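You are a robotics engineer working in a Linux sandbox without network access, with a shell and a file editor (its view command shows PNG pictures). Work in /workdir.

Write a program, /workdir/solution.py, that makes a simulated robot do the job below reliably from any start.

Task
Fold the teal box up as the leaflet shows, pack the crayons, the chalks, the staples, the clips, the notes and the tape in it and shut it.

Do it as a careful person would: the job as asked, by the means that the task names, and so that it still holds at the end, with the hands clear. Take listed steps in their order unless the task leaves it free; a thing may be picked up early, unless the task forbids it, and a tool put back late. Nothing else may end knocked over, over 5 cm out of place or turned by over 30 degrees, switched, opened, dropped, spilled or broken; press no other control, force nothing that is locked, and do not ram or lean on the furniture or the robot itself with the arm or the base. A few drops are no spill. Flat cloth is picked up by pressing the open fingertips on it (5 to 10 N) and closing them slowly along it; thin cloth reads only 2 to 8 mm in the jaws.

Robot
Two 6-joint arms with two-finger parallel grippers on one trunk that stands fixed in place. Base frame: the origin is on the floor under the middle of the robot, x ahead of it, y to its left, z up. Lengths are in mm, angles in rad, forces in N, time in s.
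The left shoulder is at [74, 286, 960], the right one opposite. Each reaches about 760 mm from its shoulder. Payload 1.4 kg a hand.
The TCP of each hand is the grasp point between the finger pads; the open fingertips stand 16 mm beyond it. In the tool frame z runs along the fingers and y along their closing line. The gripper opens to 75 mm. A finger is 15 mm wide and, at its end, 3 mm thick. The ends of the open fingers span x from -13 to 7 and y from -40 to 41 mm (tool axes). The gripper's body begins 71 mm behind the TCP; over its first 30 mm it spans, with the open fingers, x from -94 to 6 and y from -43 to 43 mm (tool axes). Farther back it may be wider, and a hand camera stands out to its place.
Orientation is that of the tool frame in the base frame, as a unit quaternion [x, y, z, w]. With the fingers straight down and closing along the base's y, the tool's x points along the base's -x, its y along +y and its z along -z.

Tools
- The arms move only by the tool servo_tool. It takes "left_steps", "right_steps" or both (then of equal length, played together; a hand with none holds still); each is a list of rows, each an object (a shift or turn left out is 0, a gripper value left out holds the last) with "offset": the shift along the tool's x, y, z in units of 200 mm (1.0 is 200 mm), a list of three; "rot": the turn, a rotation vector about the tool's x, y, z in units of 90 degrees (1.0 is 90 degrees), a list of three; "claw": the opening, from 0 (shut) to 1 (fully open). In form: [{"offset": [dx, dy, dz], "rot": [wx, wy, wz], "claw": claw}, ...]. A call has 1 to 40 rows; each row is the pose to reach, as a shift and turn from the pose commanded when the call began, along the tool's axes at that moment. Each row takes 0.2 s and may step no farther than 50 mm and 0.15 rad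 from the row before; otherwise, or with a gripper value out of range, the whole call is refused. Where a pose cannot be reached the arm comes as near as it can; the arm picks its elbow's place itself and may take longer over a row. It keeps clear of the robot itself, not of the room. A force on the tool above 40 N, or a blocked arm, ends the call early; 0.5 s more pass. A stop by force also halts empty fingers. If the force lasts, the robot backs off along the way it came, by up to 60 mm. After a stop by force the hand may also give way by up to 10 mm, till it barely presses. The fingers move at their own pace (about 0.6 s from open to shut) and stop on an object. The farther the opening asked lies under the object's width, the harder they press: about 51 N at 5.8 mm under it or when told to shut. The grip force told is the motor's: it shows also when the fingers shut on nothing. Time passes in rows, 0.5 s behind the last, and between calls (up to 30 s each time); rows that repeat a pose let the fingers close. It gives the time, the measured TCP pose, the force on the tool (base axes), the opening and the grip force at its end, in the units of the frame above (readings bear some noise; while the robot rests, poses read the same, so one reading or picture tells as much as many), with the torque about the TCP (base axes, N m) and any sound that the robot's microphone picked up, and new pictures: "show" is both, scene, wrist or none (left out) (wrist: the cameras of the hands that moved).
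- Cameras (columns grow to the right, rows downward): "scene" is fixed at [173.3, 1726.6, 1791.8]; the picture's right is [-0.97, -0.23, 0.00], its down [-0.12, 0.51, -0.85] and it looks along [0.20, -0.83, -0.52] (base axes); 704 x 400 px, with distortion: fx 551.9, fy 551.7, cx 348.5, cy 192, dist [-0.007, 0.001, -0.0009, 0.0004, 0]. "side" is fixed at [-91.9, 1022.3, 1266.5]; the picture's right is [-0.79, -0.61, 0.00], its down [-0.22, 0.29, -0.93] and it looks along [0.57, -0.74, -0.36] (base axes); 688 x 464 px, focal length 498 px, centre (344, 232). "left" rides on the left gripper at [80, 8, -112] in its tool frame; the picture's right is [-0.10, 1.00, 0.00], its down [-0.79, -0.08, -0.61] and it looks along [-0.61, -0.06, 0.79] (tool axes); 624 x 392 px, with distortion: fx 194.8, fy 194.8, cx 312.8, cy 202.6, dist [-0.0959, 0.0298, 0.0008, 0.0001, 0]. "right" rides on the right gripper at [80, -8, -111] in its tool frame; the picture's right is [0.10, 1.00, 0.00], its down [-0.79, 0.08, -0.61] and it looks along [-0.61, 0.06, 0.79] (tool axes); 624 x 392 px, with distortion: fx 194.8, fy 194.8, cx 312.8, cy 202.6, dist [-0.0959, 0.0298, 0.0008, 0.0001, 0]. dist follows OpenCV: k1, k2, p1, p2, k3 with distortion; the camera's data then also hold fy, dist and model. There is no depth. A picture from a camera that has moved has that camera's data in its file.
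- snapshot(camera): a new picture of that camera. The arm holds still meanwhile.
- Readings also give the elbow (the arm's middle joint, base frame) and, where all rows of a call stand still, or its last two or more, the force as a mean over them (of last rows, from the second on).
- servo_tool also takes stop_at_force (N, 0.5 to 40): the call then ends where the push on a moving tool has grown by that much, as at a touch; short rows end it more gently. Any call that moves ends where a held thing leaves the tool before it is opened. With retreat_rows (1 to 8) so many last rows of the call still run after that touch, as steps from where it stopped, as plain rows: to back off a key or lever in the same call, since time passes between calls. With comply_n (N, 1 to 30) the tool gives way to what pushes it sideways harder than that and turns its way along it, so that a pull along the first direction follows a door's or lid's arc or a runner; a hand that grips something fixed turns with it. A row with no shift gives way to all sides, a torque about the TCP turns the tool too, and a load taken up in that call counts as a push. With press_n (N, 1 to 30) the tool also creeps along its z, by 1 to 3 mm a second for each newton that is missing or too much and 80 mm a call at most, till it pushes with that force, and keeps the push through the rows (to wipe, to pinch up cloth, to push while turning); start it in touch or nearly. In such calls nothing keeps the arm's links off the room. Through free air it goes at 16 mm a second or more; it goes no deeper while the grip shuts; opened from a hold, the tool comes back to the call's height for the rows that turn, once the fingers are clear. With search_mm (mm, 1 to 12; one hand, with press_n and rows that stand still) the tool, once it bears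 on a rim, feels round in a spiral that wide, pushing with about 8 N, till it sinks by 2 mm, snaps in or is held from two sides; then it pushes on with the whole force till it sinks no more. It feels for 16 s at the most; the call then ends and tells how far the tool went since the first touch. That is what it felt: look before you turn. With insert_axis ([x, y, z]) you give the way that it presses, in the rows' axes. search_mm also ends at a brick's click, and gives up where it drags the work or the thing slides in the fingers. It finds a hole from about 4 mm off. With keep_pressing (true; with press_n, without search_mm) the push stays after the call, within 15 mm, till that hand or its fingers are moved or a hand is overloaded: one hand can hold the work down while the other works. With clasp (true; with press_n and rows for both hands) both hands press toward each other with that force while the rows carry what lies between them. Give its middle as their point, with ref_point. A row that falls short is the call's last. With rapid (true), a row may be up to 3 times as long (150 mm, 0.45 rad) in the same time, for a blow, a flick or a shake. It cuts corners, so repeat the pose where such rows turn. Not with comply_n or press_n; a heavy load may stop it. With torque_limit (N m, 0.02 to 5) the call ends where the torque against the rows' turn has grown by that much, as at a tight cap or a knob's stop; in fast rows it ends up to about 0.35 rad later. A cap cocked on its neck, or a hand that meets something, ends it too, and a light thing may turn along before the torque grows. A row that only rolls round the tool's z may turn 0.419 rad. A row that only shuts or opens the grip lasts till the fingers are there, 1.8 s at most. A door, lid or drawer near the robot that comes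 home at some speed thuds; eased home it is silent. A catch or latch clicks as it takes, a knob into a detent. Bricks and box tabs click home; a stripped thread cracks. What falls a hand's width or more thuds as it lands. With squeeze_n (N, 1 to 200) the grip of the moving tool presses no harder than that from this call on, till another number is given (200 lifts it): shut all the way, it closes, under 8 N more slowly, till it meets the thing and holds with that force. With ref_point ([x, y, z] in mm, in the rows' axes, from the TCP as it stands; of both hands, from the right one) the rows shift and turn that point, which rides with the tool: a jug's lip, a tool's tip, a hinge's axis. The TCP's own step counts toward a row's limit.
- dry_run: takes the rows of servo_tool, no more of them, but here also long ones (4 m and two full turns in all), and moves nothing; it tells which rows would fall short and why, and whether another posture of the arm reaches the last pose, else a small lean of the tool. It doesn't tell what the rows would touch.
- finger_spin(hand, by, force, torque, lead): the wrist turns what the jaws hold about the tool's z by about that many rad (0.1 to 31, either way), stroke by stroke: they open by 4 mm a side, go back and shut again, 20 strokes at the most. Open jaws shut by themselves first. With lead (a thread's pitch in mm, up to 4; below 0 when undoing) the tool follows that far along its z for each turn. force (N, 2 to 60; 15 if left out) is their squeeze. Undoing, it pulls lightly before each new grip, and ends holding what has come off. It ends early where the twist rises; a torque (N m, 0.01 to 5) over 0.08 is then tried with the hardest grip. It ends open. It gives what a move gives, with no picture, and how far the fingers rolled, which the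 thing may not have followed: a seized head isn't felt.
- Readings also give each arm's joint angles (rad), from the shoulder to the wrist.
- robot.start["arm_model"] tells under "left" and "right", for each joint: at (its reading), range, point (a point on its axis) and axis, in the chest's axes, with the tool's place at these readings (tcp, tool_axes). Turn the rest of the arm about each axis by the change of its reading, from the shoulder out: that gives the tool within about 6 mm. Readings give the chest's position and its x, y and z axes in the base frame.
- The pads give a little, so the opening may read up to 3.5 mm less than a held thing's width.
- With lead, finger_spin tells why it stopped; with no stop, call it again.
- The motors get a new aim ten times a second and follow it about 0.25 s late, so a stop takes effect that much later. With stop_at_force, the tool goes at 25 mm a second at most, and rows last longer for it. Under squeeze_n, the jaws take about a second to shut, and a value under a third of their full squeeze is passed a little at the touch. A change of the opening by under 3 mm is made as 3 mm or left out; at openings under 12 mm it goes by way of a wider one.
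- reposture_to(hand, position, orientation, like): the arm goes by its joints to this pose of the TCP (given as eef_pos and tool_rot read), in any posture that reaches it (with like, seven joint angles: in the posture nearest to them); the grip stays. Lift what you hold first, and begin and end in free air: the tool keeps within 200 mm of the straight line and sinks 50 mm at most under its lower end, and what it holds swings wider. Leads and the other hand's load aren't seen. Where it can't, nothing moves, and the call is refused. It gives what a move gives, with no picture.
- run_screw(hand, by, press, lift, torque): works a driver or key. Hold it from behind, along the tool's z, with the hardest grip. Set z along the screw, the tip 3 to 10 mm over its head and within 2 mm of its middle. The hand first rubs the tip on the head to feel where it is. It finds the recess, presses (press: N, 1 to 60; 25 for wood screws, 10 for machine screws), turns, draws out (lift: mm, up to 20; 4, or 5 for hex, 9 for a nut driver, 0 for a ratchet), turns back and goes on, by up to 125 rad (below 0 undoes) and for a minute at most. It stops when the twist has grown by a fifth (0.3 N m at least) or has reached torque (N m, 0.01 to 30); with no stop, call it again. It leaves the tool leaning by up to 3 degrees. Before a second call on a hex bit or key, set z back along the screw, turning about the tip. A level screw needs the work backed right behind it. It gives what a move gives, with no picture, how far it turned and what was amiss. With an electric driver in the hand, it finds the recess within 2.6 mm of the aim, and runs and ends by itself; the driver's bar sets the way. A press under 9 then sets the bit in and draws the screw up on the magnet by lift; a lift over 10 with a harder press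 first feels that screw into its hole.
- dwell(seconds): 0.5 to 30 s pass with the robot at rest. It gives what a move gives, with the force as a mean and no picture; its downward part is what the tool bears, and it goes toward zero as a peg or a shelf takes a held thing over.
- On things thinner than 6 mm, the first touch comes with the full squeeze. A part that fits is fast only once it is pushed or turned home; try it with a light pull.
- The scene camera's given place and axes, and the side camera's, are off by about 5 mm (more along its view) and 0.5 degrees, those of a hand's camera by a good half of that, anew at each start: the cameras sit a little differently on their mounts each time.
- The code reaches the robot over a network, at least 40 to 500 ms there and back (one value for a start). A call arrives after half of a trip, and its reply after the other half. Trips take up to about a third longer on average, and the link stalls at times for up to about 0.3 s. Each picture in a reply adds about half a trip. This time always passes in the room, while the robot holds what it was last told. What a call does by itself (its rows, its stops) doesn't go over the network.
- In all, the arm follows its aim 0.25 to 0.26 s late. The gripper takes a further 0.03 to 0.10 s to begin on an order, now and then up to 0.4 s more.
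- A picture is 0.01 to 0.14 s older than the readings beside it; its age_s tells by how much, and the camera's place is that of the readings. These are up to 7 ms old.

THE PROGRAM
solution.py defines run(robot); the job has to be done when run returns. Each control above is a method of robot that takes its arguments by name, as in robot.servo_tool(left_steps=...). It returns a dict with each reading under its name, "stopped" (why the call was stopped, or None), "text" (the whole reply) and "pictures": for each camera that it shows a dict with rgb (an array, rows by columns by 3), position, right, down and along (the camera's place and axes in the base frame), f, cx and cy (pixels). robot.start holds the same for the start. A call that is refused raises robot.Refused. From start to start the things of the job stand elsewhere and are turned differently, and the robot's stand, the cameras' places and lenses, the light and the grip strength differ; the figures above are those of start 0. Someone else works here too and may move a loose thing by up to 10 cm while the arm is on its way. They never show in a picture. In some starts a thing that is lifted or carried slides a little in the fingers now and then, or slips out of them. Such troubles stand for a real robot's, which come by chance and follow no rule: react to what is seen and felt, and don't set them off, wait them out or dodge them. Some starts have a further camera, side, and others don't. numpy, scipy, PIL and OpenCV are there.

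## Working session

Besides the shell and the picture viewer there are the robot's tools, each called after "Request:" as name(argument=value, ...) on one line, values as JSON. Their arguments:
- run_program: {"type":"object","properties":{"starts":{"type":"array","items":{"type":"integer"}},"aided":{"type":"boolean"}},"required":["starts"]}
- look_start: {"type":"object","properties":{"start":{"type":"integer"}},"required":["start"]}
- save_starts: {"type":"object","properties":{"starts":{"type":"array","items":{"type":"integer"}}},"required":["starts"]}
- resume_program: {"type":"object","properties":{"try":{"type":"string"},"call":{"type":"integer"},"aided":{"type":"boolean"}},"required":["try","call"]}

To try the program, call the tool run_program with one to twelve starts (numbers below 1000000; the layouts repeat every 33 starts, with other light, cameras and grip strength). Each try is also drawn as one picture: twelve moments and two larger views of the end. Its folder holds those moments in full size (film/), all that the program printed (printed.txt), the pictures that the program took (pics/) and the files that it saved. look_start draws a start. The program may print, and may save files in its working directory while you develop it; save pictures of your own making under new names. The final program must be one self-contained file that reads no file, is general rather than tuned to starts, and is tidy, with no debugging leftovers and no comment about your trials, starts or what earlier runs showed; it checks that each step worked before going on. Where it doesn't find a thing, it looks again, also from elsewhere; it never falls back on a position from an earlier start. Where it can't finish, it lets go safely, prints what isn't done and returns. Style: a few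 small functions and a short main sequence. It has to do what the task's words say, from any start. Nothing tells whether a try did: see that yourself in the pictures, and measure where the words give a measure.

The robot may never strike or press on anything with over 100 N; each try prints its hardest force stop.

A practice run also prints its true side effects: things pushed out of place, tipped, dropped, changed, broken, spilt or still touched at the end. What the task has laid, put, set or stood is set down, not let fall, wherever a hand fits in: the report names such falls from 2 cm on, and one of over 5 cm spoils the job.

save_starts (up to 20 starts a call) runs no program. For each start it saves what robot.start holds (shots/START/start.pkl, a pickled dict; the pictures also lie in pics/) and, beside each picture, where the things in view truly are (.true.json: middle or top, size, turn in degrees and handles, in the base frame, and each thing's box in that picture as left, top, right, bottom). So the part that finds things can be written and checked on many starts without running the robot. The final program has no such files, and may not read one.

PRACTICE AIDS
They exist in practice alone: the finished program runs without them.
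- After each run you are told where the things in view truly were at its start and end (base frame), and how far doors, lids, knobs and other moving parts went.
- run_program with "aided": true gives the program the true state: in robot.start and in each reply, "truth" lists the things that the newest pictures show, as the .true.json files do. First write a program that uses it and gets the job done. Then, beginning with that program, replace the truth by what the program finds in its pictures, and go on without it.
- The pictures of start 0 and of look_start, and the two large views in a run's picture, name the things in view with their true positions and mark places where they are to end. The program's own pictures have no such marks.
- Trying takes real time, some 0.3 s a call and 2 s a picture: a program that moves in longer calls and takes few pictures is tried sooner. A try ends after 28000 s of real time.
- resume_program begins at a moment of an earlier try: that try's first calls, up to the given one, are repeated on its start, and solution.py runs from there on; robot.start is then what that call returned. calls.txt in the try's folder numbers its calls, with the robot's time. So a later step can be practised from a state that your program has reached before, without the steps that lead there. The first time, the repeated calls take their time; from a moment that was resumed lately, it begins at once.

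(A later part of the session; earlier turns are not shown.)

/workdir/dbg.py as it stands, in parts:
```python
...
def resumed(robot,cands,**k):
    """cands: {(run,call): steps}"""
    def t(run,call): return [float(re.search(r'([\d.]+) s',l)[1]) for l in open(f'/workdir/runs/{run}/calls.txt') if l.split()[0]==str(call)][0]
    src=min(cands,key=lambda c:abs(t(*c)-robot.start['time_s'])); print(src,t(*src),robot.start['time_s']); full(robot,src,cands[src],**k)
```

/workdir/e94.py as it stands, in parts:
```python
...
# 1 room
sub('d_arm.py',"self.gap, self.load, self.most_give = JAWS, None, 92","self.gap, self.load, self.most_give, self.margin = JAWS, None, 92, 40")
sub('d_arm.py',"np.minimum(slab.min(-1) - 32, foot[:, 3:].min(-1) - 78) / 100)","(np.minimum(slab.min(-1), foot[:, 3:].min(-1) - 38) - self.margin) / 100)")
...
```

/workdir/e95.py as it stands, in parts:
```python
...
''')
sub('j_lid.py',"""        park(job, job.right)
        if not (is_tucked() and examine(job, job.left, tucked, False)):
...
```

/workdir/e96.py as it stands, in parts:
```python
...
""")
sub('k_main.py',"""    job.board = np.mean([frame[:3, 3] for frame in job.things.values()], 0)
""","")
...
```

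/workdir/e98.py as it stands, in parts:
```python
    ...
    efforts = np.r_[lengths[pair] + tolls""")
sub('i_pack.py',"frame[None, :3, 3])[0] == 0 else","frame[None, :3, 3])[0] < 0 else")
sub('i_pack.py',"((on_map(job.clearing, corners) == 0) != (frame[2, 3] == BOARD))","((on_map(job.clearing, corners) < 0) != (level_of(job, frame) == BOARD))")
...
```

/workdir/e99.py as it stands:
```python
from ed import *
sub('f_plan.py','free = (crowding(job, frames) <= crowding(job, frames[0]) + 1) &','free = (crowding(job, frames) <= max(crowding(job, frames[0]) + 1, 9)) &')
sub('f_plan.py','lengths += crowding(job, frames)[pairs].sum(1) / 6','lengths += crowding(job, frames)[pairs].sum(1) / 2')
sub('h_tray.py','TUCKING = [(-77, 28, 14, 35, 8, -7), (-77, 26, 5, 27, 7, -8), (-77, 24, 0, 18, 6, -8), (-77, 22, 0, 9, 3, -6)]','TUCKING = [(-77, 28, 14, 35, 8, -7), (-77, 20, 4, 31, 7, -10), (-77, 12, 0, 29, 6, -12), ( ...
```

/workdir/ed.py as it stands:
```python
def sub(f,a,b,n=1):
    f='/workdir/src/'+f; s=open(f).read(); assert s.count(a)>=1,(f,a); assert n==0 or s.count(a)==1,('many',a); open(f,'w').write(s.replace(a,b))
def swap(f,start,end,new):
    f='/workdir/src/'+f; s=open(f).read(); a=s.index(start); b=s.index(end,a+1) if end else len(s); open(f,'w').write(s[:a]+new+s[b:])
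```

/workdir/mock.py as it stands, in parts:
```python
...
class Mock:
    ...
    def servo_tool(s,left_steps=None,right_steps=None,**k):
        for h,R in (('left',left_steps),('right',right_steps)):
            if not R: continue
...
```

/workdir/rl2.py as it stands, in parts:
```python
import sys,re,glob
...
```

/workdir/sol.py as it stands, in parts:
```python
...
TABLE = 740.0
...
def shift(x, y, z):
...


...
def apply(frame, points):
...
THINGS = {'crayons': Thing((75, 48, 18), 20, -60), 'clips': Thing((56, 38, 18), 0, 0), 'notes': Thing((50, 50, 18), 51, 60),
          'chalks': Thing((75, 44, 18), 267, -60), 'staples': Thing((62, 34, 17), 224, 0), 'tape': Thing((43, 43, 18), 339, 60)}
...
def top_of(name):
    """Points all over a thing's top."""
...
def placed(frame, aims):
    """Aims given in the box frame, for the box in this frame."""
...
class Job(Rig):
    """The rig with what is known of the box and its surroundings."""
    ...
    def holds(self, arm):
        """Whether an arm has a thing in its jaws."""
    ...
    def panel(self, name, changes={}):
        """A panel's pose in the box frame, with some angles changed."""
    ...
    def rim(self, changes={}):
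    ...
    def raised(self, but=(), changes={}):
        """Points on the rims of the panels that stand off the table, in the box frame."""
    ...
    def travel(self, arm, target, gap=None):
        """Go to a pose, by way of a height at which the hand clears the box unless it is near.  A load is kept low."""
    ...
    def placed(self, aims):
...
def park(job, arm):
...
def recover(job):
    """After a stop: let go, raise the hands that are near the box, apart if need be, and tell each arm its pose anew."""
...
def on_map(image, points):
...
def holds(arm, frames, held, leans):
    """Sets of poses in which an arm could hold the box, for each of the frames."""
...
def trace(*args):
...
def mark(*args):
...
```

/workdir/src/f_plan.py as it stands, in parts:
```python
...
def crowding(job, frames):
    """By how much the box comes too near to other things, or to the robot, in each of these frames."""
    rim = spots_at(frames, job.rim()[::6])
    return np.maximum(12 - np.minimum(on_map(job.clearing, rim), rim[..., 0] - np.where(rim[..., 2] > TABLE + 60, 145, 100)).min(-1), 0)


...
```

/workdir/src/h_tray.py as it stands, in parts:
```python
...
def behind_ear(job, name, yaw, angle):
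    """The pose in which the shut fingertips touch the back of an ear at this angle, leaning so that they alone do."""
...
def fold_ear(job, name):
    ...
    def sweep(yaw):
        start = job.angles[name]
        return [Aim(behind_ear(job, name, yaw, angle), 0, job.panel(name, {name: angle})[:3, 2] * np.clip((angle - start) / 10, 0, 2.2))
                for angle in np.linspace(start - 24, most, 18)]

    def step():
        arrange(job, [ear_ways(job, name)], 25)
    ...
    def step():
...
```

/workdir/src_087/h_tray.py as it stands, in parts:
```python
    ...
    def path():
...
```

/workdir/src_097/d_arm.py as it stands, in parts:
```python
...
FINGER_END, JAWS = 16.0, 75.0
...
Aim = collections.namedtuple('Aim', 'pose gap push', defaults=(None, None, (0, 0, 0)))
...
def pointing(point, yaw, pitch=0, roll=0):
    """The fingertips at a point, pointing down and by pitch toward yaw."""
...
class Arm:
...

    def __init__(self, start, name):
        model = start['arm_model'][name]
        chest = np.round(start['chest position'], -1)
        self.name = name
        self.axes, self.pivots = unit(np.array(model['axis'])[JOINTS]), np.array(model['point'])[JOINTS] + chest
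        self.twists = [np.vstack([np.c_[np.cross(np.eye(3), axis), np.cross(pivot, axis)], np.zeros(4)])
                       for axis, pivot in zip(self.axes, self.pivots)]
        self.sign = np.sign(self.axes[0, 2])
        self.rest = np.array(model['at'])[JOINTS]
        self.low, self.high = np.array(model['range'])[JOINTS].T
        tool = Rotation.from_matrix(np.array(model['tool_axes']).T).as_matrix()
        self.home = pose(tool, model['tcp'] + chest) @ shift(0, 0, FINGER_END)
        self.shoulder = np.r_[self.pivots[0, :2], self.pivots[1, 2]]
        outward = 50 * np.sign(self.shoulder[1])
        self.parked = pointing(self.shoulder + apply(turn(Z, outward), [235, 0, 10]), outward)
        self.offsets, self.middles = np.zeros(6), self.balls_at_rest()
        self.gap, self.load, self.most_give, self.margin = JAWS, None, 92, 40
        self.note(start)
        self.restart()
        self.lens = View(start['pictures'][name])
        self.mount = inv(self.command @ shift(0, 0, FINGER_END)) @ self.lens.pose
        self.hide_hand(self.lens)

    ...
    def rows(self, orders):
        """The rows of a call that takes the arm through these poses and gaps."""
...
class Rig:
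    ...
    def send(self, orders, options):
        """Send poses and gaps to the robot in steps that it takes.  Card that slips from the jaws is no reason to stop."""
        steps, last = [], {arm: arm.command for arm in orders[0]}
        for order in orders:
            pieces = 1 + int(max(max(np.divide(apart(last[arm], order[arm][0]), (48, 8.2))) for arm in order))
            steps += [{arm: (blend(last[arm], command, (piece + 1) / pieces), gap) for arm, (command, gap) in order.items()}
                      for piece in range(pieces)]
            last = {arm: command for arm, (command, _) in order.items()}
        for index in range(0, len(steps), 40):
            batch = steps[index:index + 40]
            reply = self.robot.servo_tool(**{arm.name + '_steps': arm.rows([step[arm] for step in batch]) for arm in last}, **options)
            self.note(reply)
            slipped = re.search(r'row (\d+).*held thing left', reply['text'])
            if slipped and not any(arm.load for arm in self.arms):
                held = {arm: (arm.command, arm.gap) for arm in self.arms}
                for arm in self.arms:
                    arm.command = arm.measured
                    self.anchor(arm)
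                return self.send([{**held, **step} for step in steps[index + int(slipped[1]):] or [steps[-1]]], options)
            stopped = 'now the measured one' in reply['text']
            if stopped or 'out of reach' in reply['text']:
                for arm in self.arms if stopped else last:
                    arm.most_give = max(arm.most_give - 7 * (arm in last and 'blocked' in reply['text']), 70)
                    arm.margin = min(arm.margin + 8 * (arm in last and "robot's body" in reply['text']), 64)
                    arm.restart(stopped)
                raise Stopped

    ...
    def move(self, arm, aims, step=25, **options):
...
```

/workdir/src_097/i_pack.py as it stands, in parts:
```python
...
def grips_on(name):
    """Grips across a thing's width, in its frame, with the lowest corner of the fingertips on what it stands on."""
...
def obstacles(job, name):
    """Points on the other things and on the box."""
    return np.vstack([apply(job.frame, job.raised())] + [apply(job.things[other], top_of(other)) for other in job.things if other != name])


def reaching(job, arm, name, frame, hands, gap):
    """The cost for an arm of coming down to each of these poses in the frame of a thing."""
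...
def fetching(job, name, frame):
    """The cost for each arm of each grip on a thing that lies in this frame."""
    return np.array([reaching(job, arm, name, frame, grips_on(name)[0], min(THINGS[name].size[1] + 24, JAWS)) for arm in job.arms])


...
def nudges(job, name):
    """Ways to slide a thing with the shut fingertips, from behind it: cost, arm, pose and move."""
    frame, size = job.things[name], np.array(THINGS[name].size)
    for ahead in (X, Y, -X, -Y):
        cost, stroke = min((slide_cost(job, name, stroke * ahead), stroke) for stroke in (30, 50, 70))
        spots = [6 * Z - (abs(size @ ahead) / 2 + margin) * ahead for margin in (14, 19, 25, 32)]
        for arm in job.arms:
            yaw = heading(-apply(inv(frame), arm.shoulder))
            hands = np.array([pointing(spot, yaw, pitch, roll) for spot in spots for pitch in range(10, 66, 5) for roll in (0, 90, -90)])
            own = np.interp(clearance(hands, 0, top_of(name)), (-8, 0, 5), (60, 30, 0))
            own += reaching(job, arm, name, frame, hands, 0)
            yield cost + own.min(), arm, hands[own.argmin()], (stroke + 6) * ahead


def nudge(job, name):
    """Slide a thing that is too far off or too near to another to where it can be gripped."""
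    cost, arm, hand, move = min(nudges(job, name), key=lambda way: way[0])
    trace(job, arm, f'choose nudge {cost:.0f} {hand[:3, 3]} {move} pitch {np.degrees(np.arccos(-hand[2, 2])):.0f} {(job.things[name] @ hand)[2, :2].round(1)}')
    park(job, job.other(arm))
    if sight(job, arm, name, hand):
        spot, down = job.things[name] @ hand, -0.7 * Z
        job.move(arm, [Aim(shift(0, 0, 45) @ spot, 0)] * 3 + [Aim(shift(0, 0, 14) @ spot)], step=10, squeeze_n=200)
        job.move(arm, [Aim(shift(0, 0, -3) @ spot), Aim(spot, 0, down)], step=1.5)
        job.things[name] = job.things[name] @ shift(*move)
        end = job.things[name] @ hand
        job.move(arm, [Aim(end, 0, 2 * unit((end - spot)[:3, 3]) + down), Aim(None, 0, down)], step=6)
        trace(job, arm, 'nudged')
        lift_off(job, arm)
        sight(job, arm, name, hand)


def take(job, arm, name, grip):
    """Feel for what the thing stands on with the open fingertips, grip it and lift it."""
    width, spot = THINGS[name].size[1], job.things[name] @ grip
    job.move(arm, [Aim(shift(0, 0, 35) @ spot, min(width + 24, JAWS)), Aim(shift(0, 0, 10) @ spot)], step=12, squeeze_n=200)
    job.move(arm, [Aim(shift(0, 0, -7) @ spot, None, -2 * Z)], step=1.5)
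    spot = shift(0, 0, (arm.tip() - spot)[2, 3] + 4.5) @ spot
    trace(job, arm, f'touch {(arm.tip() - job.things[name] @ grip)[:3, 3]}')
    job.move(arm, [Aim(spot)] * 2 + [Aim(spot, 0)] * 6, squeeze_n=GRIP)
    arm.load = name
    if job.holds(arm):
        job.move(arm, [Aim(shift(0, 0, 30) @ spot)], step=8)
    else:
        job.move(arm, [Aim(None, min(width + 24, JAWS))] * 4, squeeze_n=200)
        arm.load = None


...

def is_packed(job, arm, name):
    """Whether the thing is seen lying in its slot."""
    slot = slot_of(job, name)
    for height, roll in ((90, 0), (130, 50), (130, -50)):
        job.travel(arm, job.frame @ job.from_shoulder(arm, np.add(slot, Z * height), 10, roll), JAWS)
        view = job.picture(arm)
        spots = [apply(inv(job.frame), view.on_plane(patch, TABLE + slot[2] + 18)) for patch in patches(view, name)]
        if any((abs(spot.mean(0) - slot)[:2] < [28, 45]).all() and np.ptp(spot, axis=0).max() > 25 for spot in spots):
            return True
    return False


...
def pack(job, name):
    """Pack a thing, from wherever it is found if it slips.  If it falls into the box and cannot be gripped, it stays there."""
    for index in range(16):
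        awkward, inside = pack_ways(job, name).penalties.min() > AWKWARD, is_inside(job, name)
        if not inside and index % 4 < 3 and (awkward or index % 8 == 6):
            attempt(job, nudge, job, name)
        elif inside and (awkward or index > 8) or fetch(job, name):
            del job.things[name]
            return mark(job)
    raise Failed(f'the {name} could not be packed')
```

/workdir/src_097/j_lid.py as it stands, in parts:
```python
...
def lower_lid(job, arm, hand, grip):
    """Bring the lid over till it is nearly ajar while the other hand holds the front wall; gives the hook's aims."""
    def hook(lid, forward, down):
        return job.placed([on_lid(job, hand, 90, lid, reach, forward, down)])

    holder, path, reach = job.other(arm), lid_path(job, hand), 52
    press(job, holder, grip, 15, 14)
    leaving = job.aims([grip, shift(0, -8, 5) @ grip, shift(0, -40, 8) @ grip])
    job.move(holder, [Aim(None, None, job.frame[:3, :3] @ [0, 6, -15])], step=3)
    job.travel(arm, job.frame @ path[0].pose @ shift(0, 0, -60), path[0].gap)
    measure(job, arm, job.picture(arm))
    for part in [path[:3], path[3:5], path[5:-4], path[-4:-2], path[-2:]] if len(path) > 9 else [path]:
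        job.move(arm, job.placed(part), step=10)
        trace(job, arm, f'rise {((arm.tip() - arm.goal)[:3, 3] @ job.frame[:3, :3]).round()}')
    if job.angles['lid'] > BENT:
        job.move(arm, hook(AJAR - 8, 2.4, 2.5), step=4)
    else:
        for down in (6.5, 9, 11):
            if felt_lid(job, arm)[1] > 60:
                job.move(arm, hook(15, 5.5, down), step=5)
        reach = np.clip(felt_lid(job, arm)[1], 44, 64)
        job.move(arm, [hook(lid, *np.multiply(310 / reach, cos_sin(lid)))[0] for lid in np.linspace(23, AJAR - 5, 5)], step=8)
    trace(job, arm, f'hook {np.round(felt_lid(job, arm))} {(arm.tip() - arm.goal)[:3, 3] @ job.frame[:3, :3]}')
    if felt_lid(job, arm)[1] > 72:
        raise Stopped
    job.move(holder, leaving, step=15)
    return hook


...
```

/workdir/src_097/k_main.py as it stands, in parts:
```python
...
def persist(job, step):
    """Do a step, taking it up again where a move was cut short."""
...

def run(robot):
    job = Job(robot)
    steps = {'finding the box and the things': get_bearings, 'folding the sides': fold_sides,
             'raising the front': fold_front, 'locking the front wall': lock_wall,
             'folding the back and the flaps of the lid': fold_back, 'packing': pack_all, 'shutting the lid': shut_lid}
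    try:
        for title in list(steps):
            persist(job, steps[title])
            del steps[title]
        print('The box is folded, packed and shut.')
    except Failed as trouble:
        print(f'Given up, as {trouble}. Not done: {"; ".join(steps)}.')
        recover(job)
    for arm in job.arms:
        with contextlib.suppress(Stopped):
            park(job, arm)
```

```bash
cd /workdir; export OMP_NUM_THREADS=1 OPENBLAS_NUM_THREADS=1; cat > e100.py <<'E'
from ed import *
sub('j_lid.py',"""    for part in [path[:3], path[3:5], path[5:-4], path[-4:-2], path[-2:]] if len(path) > 9 else [path]:
        job.move(arm, job.placed(part), step=10)
""","""    for index in range(0, len(path), 2):
        job.move(arm, job.placed(path[index:index + 2]), step=10)
""")
sub('d_arm.py',"        self.gap, self.load, self.most_give, self.margin = JAWS, None, 92, 40\n","        self.gap, self.most_give, self.margin = JAWS, 92, 40\n        self.load = self.source = None                       # the thing last gripped, and the pose in which that was\n")
sub('i_pack.py',"    arm.load = name\n","    arm.load, arm.source = name, spot\n")
sub('i_pack.py',"def is_packed(",'''def put_back(job, arm):
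    """Set the held thing down where it was taken from."""
    job.travel(arm, shift(0, 0, 40) @ arm.source)
    job.move(arm, [Aim(shift(0, 0, -4) @ arm.source, None, -1.5 * Z)], step=3)
    arm.load = None
    job.move(arm, [Aim(None, arm.opening + 12)] * 4 + [Aim(shift(0, 0, 80) @ arm.source)], step=10, squeeze_n=200)


def is_packed(''')
swap('k_main.py',"def run(robot):",None,'''def clear_hands(job):
    for arm in job.arms:
        with contextlib.suppress(Stopped, job.robot.Refused):
            if job.holds(arm):
                put_back(job, arm)
            park(job, arm)


def run(robot):
    job = Job(robot)
    steps = {'finding the box and the things': get_bearings, 'folding the sides': fold_sides,
             'raising the front': fold_front, 'locking the front wall': lock_wall,
             'folding the back and the flaps of the lid': fold_back, 'packing': pack_all, 'shutting the lid': shut_lid}
    try:
        for title in list(steps):
            persist(job, steps[title])
            del steps[title]
        print('The box is folded, packed and shut.')
    except Failed as trouble:
        print(f'Given up, as {trouble}. Not done: {"; ".join(steps)}.')
        recover(job)
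    clear_hands(job)
''')
E
PYTHONPATH=. python3 e100.py; python3 mk.py
cat > fin.py <<'E'
import glob,re,ast,sys
s='\n\n'.join(open(f).read() for f in sorted(glob.glob('/workdir/src/[a-y]_*.py')))
s=s.replace('return mark(job)','return')
s=re.sub(r'(?m)^ *(trace|mark)\(.*\n','',s)
t=ast.parse(s); assert not re.search(r'\b(trace|mark)\(',s)
open('/workdir/final.py','w').write(s)
loads={n.id for n in ast.walk(t) if isinstance(n,ast.Name) and isinstance(n.ctx,ast.Load)}|{n.attr for n in ast.walk(t) if isinstance(n,ast.Attribute) and isinstance(n.ctx,ast.Load)}
for n in ast.walk(t):
    if isinstance(n,(ast.FunctionDef,ast.ClassDef)) and n.name not in loads and n.name not in('run','__init__'): print('unused def',n.name)
    if isinstance(n,ast.alias) and (n.asname or n.name) not in loads: print('unused import',n.name)
    if isinstance(n,ast.Attribute) and isinstance(n.ctx,ast.Store) and n.attr not in loads: print('unused attr',n.attr)
    if isinstance(n,ast.FunctionDef):
        L={m.id for m in ast.walk(n) if isinstance(m,ast.Name) and isinstance(m.ctx,ast.Load)}
        for m in ast.walk(n):
            if isinstance(m,ast.Name) and isinstance(m.ctx,ast.Store) and m.id not in L and m.id!='_': print('unused local',n.name,m.id)
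            if isinstance(m,ast.arg) and m.arg not in L and m.arg!='self': print('unused arg',n.name,m.arg)
for n in t.body:
    if isinstance(n,ast.Assign):
        for m in ast.walk(n.targets[0]):
            if isinstance(m,ast.Name) and m.id not in loads: print('unused global',m.id)
L=s.split('\n'); print(len(L),'lines; long:',[(i+1,len(l)) for i,l in enumerate(L) if len(l)>130])
E
python3 fin.py; cat mockall.py | head -30
```

```text
unused local nudge cost
2165 lines; long: [(709, 134), (1216, 136), (1482, 136), (1723, 139), (1735, 131), (1799, 137)]
"""planner check on layouts with the kinematic mock"""
from mock import *
import mock,io,contextlib,os
fast()
def prep(n):
    m=Mock(n); job=begin(m); job.frame=m.B; T=dv.truth(n)
    job.things={k:shift(*T[k]['centre'][:2],BOARD)@turn(Z,T[k]['yaw']) for k in THINGS if k in T}
    job.board=np.mean([f[:3,3] for f in job.things.values()],0); o=T.get('order board') or {'centre':np.mean([T[k]['centre'] for k in THINGS if k in T],0),'yaw':T['crayons']['yaw']}; v=View(m.start['pictures']['scene'])
    try: e=EDGES[n]
    except: map_table(job,[v]); e=job.edge
    stub_map(job,e,(*o['centre'][:2],o['yaw']),(e+345,380))
    return m,job
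EDGES={4:188,9:340,14:145,28:285,30:330,29:288,3:305,1:250}
if __name__=='__main__':
  os.makedirs('/tmp/m',exist_ok=True); os.chdir('/tmp/m')
  for n in map(int,sys.argv[1:]):
    m,job=prep(n); T0=time.process_time(); out=[f'{n} e{job.edge:.0f} {place_of(job.frame).round()}']
    def tr(j,a,tag,*k):
        if tag.startswith('choose hold'): 
            w=tag.split(); out.append(f'{a.name[0].upper()}{w[-2]}({w[-1]})')
        elif tag.startswith("choose nudge"): out.append("N"+a.name[0]+tag[12:].replace(" ","_").replace("__","_"))
        elif tag.startswith('choose way'): pass
        elif tag.startswith('choose'): out.append(a.name[0]+tag.split()[1])
        elif tag.startswith('arrange'): out.append('>'+','.join(tag.split('[')[1].replace(']','').replace('.','').split())+'='+','.join(tag.split('[')[2].split(']')[0].replace('.','').split())+'x'*tag.split('hops')[1].count('),')+f'@{time.process_time()-T0:.0f}')
    sol.trace=tr; sol.is_shut=lambda *a:True
    rk=sol.rock_in
    def rock(j,*a): j.clicks=2; rk(j,*a); j.robot.rb.width=2.5
    sol.rock_in=rock
    for st in (fold_sides,fold_front,lock_wall,fold_back,pack_all,shut_lid):
        pickle.dump(job,open(f'/tmp/m/job_{n}_{st.__name__}.pkl','wb')); out.append('|'); m.width=8.7 if st is lock_wall else 2.5; t0=time.process_time()
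```

```bash
cd /workdir; export OMP_NUM_THREADS=1 OPENBLAS_NUM_THREADS=1; cat > e101.py <<'E'
from ed import *
sub('i_pack.py',"    cost, arm, hand, move = min(nudges(job, name), key=lambda way: way[0])\n    trace(job, arm, f'choose nudge {cost:.0f} ","    _, arm, hand, move = min(nudges(job, name), key=lambda way: way[0])\n    trace(job, arm, f'choose nudge {_:.0f} ")
sub('d_arm.py',"""            reply = self.robot.servo_tool(**{arm.name + '_steps': arm.rows([step[arm] for step in batch]) for arm in last}, **options)
""","""            rows = {arm.name + '_steps': arm.rows([step[arm] for step in batch]) for arm in last}
            reply = self.robot.servo_tool(**rows, **options)
""")
sub('f_plan.py',"""    return np.maximum(12 - np.minimum(on_map(job.clearing, rim), rim[..., 0] - np.where(rim[..., 2] > TABLE + 60, 145, 100)).min(-1), 0)
""","""    ahead = rim[..., 0] - np.where(rim[..., 2] > TABLE + 60, 145, 100)
    return np.maximum(12 - np.minimum(on_map(job.clearing, rim), ahead).min(-1), 0)
""")
sub('h_tray.py',"""        return [Aim(behind_ear(job, name, yaw, angle), 0, job.panel(name, {name: angle})[:3, 2] * np.clip((angle - start) / 10, 0, 2.2))
                for angle in np.linspace(start - 24, most, 18)]
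""","""        return [Aim(behind_ear(job, name, yaw, angle), 0,
                    job.panel(name, {name: angle})[:3, 2] * np.clip((angle - start) / 10, 0, 2.2))
                for angle in np.linspace(start - 24, most, 18)]
""")
sub('i_pack.py',"""    return np.vstack([apply(job.frame, job.raised())] + [apply(job.things[other], top_of(other)) for other in job.things if other != name])
""","""    others = [apply(frame, top_of(other)) for other, frame in job.things.items() if other != name]
    return np.vstack([apply(job.frame, job.raised()), *others])
""")
sub('i_pack.py',"""    return np.array([reaching(job, arm, name, frame, grips_on(name)[0], min(THINGS[name].size[1] + 24, JAWS)) for arm in job.arms])
""","""    gap = min(THINGS[name].size[1] + 24, JAWS)
    return np.array([reaching(job, arm, name, frame, grips_on(name)[0], gap) for arm in job.arms])
""")
sub('i_pack.py',"""            hands = np.array([pointing(spot, yaw, pitch, roll) for spot in spots for pitch in range(10, 66, 5) for roll in (0, 90, -90)])
""","""            hands = np.array([pointing(spot, yaw, pitch, roll)
                              for spot in spots for pitch in range(10, 66, 5) for roll in (0, 90, -90)])
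""")
E
PYTHONPATH=. python3 e101.py; python3 mk.py; python3 fin.py; timeout 400 python3 mockall.py 14 2>&1 | tail -5 | cut -c1-900
```

```text
2171 lines; long: []
14 e145 [318. 139.  28.] | l29 l29 >418,139,73=0x@4 l0 l0 l0 l0 | >393,109,43=16x@10 R13(4) R13(4) >418,199,133=11x@16 L9(4) L6(2) >368,229,-167=0,30x@25 l0 | L10(4) l0 | >343,109,-92=13x@32 L13(10) >393,49,43=24xxx@39 L24(18) >243,199,-137=0,0,11xxx@44 l0 l0 l0 l0 l0 l0 r11 r11 >243,289,-152=34x@58 l34 | >343,19,-2=16,0,1,2,2,0,0xxx@66 r0 r1 l2 r2 r0 l0 | L16(16) rows 4483
```

```bash
cd /workdir; cat > solution.py <<'E'
import os; os.environ["OMP_NUM_THREADS"]=os.environ["OPENBLAS_NUM_THREADS"]="1"
import sys; sys.path.insert(0,'/workdir')
from dbg import *
def run(robot): resumed(robot,{('097_start21',369):['lock_wall']})
E
```

```text
(no output)
```

Request:
resume_program(try="097_start21", call=369, aided=true)

```text
start 21: the program ran to its end; ended at 1012 s after 51 calls; force stops 1, the hardest at 40 N; side effects: none; picture: runs/098_start21/film.png
truly, at the start (base frame, mm): teal box middle [435.0, 138.0, 741.0], turned -99.0 degrees; crayons middle [475.0, -75.0, 761.0], turned -4.0 degrees; teal box inside top [437.0, 137.0, 743.0], turned -99.0 degrees; chalks middle [585.0, -82.0, 761.0], turned -4.0 degrees; staples middle [469.0, -162.0, 760.0], turned -4.0 degrees; clips middle [579.0, -170.0, 761.0], turned -4.0 degrees; notes middle [463.0, -250.0, 761.0], turned -4.0 degrees; tape middle [573.0, -257.0, 761.0], turned -4.0 degrees; teal box inner wall middle [289.0, 161.0, 741.0], turned to 0.0 degrees (shut 90.0, open 0.0); teal box right front ear middle [316.0, 26.0, 741.0], turned to -0.0 degrees (shut 90.0, open 0.0); teal box wall top middle [314.0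, 157.0, 741.0], turned to -0.0 degrees (shut 90.0, open 0.0); teal box front wall middle [340.0, 153.0, 741.0], turned to -0.0 degrees (shut 90.0, open 0.0); teal box right side middle [414.0, 10.0, 741.0], turned to 0.0 degrees (shut 90.0, open 0.0); teal box left front ear middle [358.0, 281.0, 741.0], turned to -0.0 degrees (shut 90.0, open 0.0); teal box left side middle [456.0, 265.0, 741.0], turned to 0.0 degrees (shut 90.0, open 0.0); teal box right back ear middle [509.0, -5.0, 741.0], turned to 0.0 degrees (shut 90.0, open 0.0)
truly, at the end (base frame, mm): teal box middle [336.0, 245.0, 742.0], turned 155.0 degrees; crayons middle [475.0, -75.0, 761.0], turned -4.0 degrees; teal box inside top [335.0, 243.0, 743.0], turned 155.0 degrees; chalks middle [585.0, -82.0, 761.0], turned -4.0 degrees; staples middle [469.0, -162.0, 760.0], turned -4.0 degrees; clips middle [579.0, -170.0, 761.0], turned -4.0 degrees; notes middle [463.0, -250.0, 761.0], turned -4.0 degrees; tape middle [573.0, -257.0, 761.0], turned -4.0 degrees; teal box wall top middle [366.0, 309.0, 787.0], turned to 87.1 degrees (shut 90.0, open 0.0); teal box inner wall middle [364.0, 306.0, 765.0], turned to 92.0 degrees (shut 90.0, open 0.0); teal box front wall middle [367.0, 312.0, 764.0], turned to 89.4 degrees (shut 90.0, open 0.0); teal box right front ear middle [295.0, 341.0, 763.0], turned to 89.6 degrees (shut 90.0, open 0.0); teal box left front ear middle [436.0, 276.0, 764.0], turned to 89.6 degrees (shut 90.0, open 0.0); teal box right side middle [240.0, 289.0, 764.0], turned to 91.4 degrees (shut 90.0, open 0.0); teal box left side middle [433.0, 200.0, 764.0], turned to 89.3 degrees (shut 90.0, open 0.0); teal box back wall middle [295.0, 157.0, 742.0], turned to -0.2 degrees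 (shut 90.0, open 0.0)
truly, parts that move: teal box inner wall turns from 90 (shut) to 0 (open) degrees: 0 at the start, 0 to 105.7 on the way, 92 at the end; teal box right front ear turns from 90 (shut) to 0 (open) degrees: -0 at the start, -78.8 to 172 on the way, 89.6 at the end; teal box wall top turns from 90 (shut) to 0 (open) degrees: -0 at the start, -0 to 98.7 on the way, 87.1 at the end; teal box front wall turns from 90 (shut) to 0 (open) degrees: -0 at the start, -0 to 91.2 on the way, 89.4 at the end; teal box right side turns from 90 (shut) to 0 (open) degrees: 0 at the start, 0 to 162.6 on the way, 91.4 at the end; teal box left front ear turns from 90 (shut) to 0 (open) degrees: -0 at the start, -78.8 to 164.2 on the way, 89.6 at the end; teal box left side turns from 90 (shut) to 0 (open) degrees: 0 at the start, 0 to 162.7 on the way, 89.3 at the end; teal box right back ear turns from 90 (shut) to 0 (open) degrees: 0 at the start, -78.8 to 0.3 on the way, -44.7 at the end
('097_start21', 369) 883.5 883.5
lock_wall:420 129s stops 1 BAD 0
== 420 lock_wall
```

```bash
cd /workdir; python3 rl2.py 8 098_start21; cp final.py solution.py; cp final.py final_099.py; rm -rf src_099; cp -r src src_099; python3 -c "import ast;ast.parse(open('solution.py').read())"; grep -n "open(\|truth\|pickle" solution.py
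```

```text
runs/098_start21
   start fw:0 wt:0 iw:0 lfe:0 rfe:0 ls:0 rs:0
   392 roll l y-42 z58 F -10 -1 o73 | 91 57 32 | 90 91 90 92
   394 roll l y-47 z42 F -8 2 o41 | 91 64 33 | 93 93 90 91
   396 roll l y-48 z31 F -8 5 o35 | 91 81 40 | 93 93 90 91
   401 roll l y-50 z15 F -6 5 o30 | 90 97 50 | 90 91 90 91
   403 roll l y-63 z7 F 2 3 o9 | 90 75 106 | 90 90 89 91
   410 rocked l y-66 z4 F -2 13 o9 | 90 81 100 | 90 90 89 91
   419 top l y-67 z50 F 1 19 o0 | 89 87 92 | 90 90 89 91
```

Request:
run_program(starts=[101,104,107,108,113,116,120,123,125,129,130,132], aided=false)

```text
start 101: the program ran to its end; ended at 1869 s after 840 calls; force stops 2, the hardest at 40 N; side effects: none; picture: runs/099_start101/film.png
truly, at the start (base frame, mm): teal box middle [356.0, 116.0, 741.0], turned -103.0 degrees; crayons middle [449.0, -141.0, 761.0], turned 9.0 degrees; teal box inside top [357.0, 115.0, 743.0], turned -103.0 degrees; chalks middle [558.0, -123.0, 761.0], turned 9.0 degrees; staples middle [464.0, -228.0, 760.0], turned 9.0 degrees; clips middle [572.0, -210.0, 761.0], turned 9.0 degrees; notes middle [478.0, -315.0, 761.0], turned 10.0 degrees; tape middle [587.0, -297.0, 761.0], turned 10.0 degrees; teal box right front ear middle [230.0, 12.0, 741.0], turned to -0.0 degrees (shut 90.0, open 0.0); teal box right side middle [326.0, -10.0, 741.0], turned to 0.0 degrees (shut 90.0, open 0.0); teal box front wall middle [261.0, 137.0, 741.0], turned to -0.0 degrees (shut 90.0, open 0.0); teal box wall top middle [236.0, 143.0, 741.0], turned to -0.0 degrees (shut 90.0, open 0.0); teal box inner wall middle [211.0, 149.0, 741.0], turned to -0.0 degrees (shut 90.0, open 0.0); order board middle [518.0, -219.0, 746.0], turned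 9.0 degrees; teal box right back ear middle [420.0, -32.0, 741.0], turned to 0.0 degrees (shut 90.0, open 0.0); teal box back wall middle [450.0, 94.0, 741.0], turned to -0.0 degrees (shut 90.0, open 0.0)
truly, at the end (base frame, mm): teal box middle [340.0, 18.0, 741.0], turned 5.0 degrees; crayons middle [278.0, 25.0, 752.0], turned 95.0 degrees; teal box inside top [340.0, 20.0, 743.0], turned 5.0 degrees; chalks middle [279.0, 19.0, 770.0], turned 95.0 degrees; staples middle [337.0, 28.0, 769.0], turned 95.0 degrees; clips middle [336.0, 27.0, 752.0], turned 94.0 degrees; notes middle [397.0, 35.0, 752.0], turned 95.0 degrees; tape middle [397.0, 37.0, 770.0], turned 82.0 degrees; yellow t-shirt middle [352.0, -796.0, 766.0], its own corners (two of the hem, then the upper outer ends) [[370.0, -804.0, 741.0], [336.0, -745.0, 741.0], [314.0, -709.0, 745.0], [418.0, -869.0, 741.0]], the middle of its top edge [352.0, -681.0, 741.0], 24% lying open
truly, parts that move: teal box right front ear turns from 90 (shut) to 0 (open) degrees: -0 at the start, -78.8 to 171.9 on the way, 89.6 at the end; teal box right side turns from 90 (shut) to 0 (open) degrees: 0 at the start, 0 to 162.8 on the way, 89.9 at the end; teal box front wall turns from 90 (shut) to 0 (open) degrees: -0 at the start, -0 to 91.4 on the way, 89.4 at the end; teal box wall top turns from 90 (shut) to 0 (open) degrees: -0 at the start, -0.1 to 97.3 on the way, 87.2 at the end; teal box inner wall turns from 90 (shut) to 0 (open) degrees: -0 at the start, -0 to 110.1 on the way, 91.8 at the end; teal box right back ear turns from 90 (shut) to 0 (open) degrees: 0 at the start, -78.8 to 162.9 on the way, 93 at the end; teal box back wall turns from 90 (shut) to 0 (open) degrees: -0 at the start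, -1.1 to 90.7 on the way, 87.4 at the end; teal box left side turns from 90 (shut) to 0 (open) degrees: 0 at the start, 0 to 163 on the way, 90.8 at the end
The box is folded, packed and shut.

start 104: the program ran to its end; ended at 1964 s after 817 calls; force stops 0; side effects: none; picture: runs/099_start104/film.png
truly, at the start (base frame, mm): teal box middle [465.0, 220.0, 741.0], turned -82.0 degrees; crayons middle [524.0, -234.0, 761.0], turned 150.0 degrees; teal box inside top [467.0, 220.0, 743.0], turned -82.0 degrees; chalks middle [429.0, -179.0, 761.0], turned 150.0 degrees; staples middle [569.0, -158.0, 760.0], turned 150.0 degrees; clips middle [474.0, -103.0, 761.0], turned 150.0 degrees; notes middle [613.0, -83.0, 761.0], turned 150.0 degrees; tape middle [518.0, -27.0, 761.0], turned 150.0 degrees; teal box right front ear middle [385.0, 78.0, 741.0], turned to -0.0 degrees (shut 90.0, open 0.0); teal box inner wall middle [318.0, 199.0, 741.0], turned to -0.0 degrees (shut 90.0, open 0.0); teal box wall top middle [344.0, 203.0, 741.0], turned to -0.0 degrees (shut 90.0, open 0.0); teal box front wall middle [369.0, 206.0, 741.0], turned to -0.0 degrees (shut 90.0, open 0.0); teal box right side middle [483.0, 92.0, 741.0], turned to 0.0 degrees (shut 90.0, open 0.0); yellow t-shirt middle [452.0, -696.0, 766.0], its own corners (two of the hem, then the upper outer ends) [[470.0, -704.0, 741.0], [436.0, -645.0, 741.0], [414.0, -609.0, 745.0], [518.0, -769.0, 741.0]], the middle of its top edge [452.0, -581.0, 741.0], 24% lying open; teal box left front ear middle [349.0, 334.0, 741.0], turned to -0.0 degrees (shut 90.0, open 0.0); teal box right back ear middle [578.0, 106.0, 741.0], turned to 0.0 degrees (shut 90.0, open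 0.0)
truly, at the end (base frame, mm): teal box middle [360.0, 146.0, 741.0], turned -4.0 degrees; crayons middle [301.0, 158.0, 752.0], turned -95.0 degrees; teal box inside top [361.0, 148.0, 743.0], turned -4.0 degrees; chalks middle [301.0, 167.0, 770.0], turned 87.0 degrees; staples middle [357.0, 150.0, 769.0], turned -94.0 degrees; clips middle [360.0, 161.0, 752.0], turned 87.0 degrees; notes middle [420.0, 153.0, 770.0], turned 176.0 degrees; tape middle [420.0, 153.0, 752.0], turned 86.0 degrees; teal box left back ear middle [285.0, 222.0, 764.0], turned to 92.8 degrees (shut 90.0, open 0.0); teal box back wall middle [366.0, 221.0, 764.0], turned to 87.7 degrees (shut 90.0, open 0.0); teal box left lid wing middle [263.0, 158.0, 767.0], turned to 103.0 degrees (shut 90.0, open 0.0); yellow t-shirt middle [452.0, -696.0, 766.0], its own corners (two of the hem, then the upper outer ends) [[470.0, -704.0, 741.0], [436.0, -645.0, 741.0], [414.0, -609.0, 745.0], [518.0, -769.0, 741.0]], the middle of its top edge [452.0, -581.0, 741.0], 24% lying open; teal box left side middle [255.0, 154.0, 764.0], turned to 90.9 degrees (shut 90.0, open 0.0); teal box lid middle [361.0, 153.0, 784.0], turned to 94.5 degrees (shut 90.0, open 0.0); teal box right back ear middle [447.0, 209.0, 764.0], turned to 92.9 degrees (shut 90.0, open 0.0)
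truly, parts that move: teal box right front ear turns from 90 (shut) to 0 (open) degrees: -0 at the start, -77.6 to 169.7 on the way, 89.6 at the end; teal box inner wall turns from 90 (shut) to 0 (open) degrees: -0 at the start, -0 to 110.5 on the way, 93.7 at the end; teal box wall top turns from 90 (shut) to 0 (open) degrees: -0 at the start, -0 to 97.7 on the way, 85.3 at the end; teal box front wall turns from 90 (shut) to 0 (open) degrees: -0 at the start, -0 to 91.4 on the way, 89.4 at the end; teal box right side turns from 90 (shut) to 0 (open) degrees: 0 at the start, 0 to 162.1 on the way, 90.2 at the end; teal box left front ear turns from 90 (shut) to 0 (open) degrees: -0 at the start, -78.8 to 172 on the way, 89.6 at the end; teal box right back ear turns from 90 (shut) to 0 (open) degrees: 0 at the start, -78.1 to 168.5 on the way, 92.9 at the end; teal box back wall turns from 90 (shut) to 0 (open) degrees: -0 at the start, -1.1 to 90.9 on the way, 87.7 at the end
The box is folded, packed and shut.

start 107: the program ran to its end; ended at 2764 s after 1189 calls; force stops 1, the hardest at 40 N; side effects: none; picture: runs/099_start107/film.png
truly, at the start (base frame, mm): teal box middle [283.0, 97.0, 741.0], turned -91.0 degrees; crayons middle [351.0, -266.0, 761.0], turned 90.0 degrees; teal box inside top [284.0, 97.0, 743.0], turned -91.0 degrees; chalks middle [351.0, -156.0, 761.0], turned 90.0 degrees; staples middle [439.0, -266.0, 760.0], turned 90.0 degrees; clips middle [439.0, -156.0, 761.0], turned 90.0 degrees; notes middle [527.0, -265.0, 761.0], turned 90.0 degrees; tape middle [527.0, -155.0, 761.0], turned 90.0 degrees; teal box right side middle [281.0, -32.0, 741.0], turned to 0.0 degrees (shut 90.0, open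 0.0); teal box right front ear middle [182.0, -30.0, 741.0], turned to -0.0 degrees (shut 90.0, open 0.0); teal box right back ear middle [377.0, -33.0, 741.0], turned to 0.0 degrees (shut 90.0, open 0.0); teal box front wall middle [186.0, 99.0, 741.0], turned to -0.0 degrees (shut 90.0, open 0.0); teal box back wall middle [379.0, 96.0, 741.0], turned to -0.0 degrees (shut 90.0, open 0.0); teal box wall top middle [160.0, 99.0, 741.0], turned to -0.0 degrees (shut 90.0, open 0.0); teal box inner wall middle [135.0, 99.0, 741.0], turned to -0.0 degrees (shut 90.0, open 0.0); teal box right lid wing middle [472.0, -24.0, 741.0], turned to 0.0 degrees (shut 90.0, open 0.0)
truly, at the end (base frame, mm): teal box middle [336.0, 59.0, 741.0], turned -1.0 degrees; crayons middle [274.0, 67.0, 752.0], turned 89.0 degrees; teal box inside top [336.0, 60.0, 743.0], turned -1.0 degrees; chalks middle [274.0, 69.0, 770.0], turned 89.0 degrees; staples middle [336.0, 68.0, 769.0], turned 89.0 degrees; clips middle [334.0, 67.0, 752.0], turned 89.0 degrees; notes middle [392.0, 61.0, 752.0], turned 89.0 degrees; tape middle [392.0, 70.0, 770.0], turned 153.0 degrees; leaflet middle [610.0, 463.0, 873.0], turned -89.0 degrees; teal box left back ear middle [256.0, 129.0, 764.0], turned to 92.5 degrees (shut 90.0, open 0.0); teal box back wall middle [337.0, 134.0, 764.0], turned to 87.5 degrees (shut 90.0, open 0.0); order board middle [439.0, -211.0, 746.0], turned 90.0 degrees
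truly, parts that move: teal box right side turns from 90 (shut) to 0 (open) degrees: 0 at the start, 0 to 159.3 on the way, 88.9 at the end; teal box right front ear turns from 90 (shut) to 0 (open) degrees: -0 at the start, -68.2 to 172 on the way, 89.6 at the end; teal box right back ear turns from 90 (shut) to 0 (open) degrees: 0 at the start, -68.7 to 156.7 on the way, 92.4 at the end; teal box front wall turns from 90 (shut) to 0 (open) degrees: -0 at the start, -0 to 90.8 on the way, 89.4 at the end; teal box back wall turns from 90 (shut) to 0 (open) degrees: -0 at the start, -0.9 to 90.9 on the way, 87.5 at the end; teal box wall top turns from 90 (shut) to 0 (open) degrees: -0 at the start, -0.1 to 98.1 on the way, 85.1 at the end; teal box inner wall turns from 90 (shut) to 0 (open) degrees: -0 at the start, -0 to 108.5 on the way, 93.9 at the end; teal box right lid wing turns from 90 (shut) to 0 (open) degrees: 0 at the start, 0 to 172 on the way, 102.7 at the end
The box is folded, packed and shut.

start 108: the program ran to its end; ended at 1951 s after 844 calls; force stops 0; side effects: none; picture: runs/099_start108/film.png
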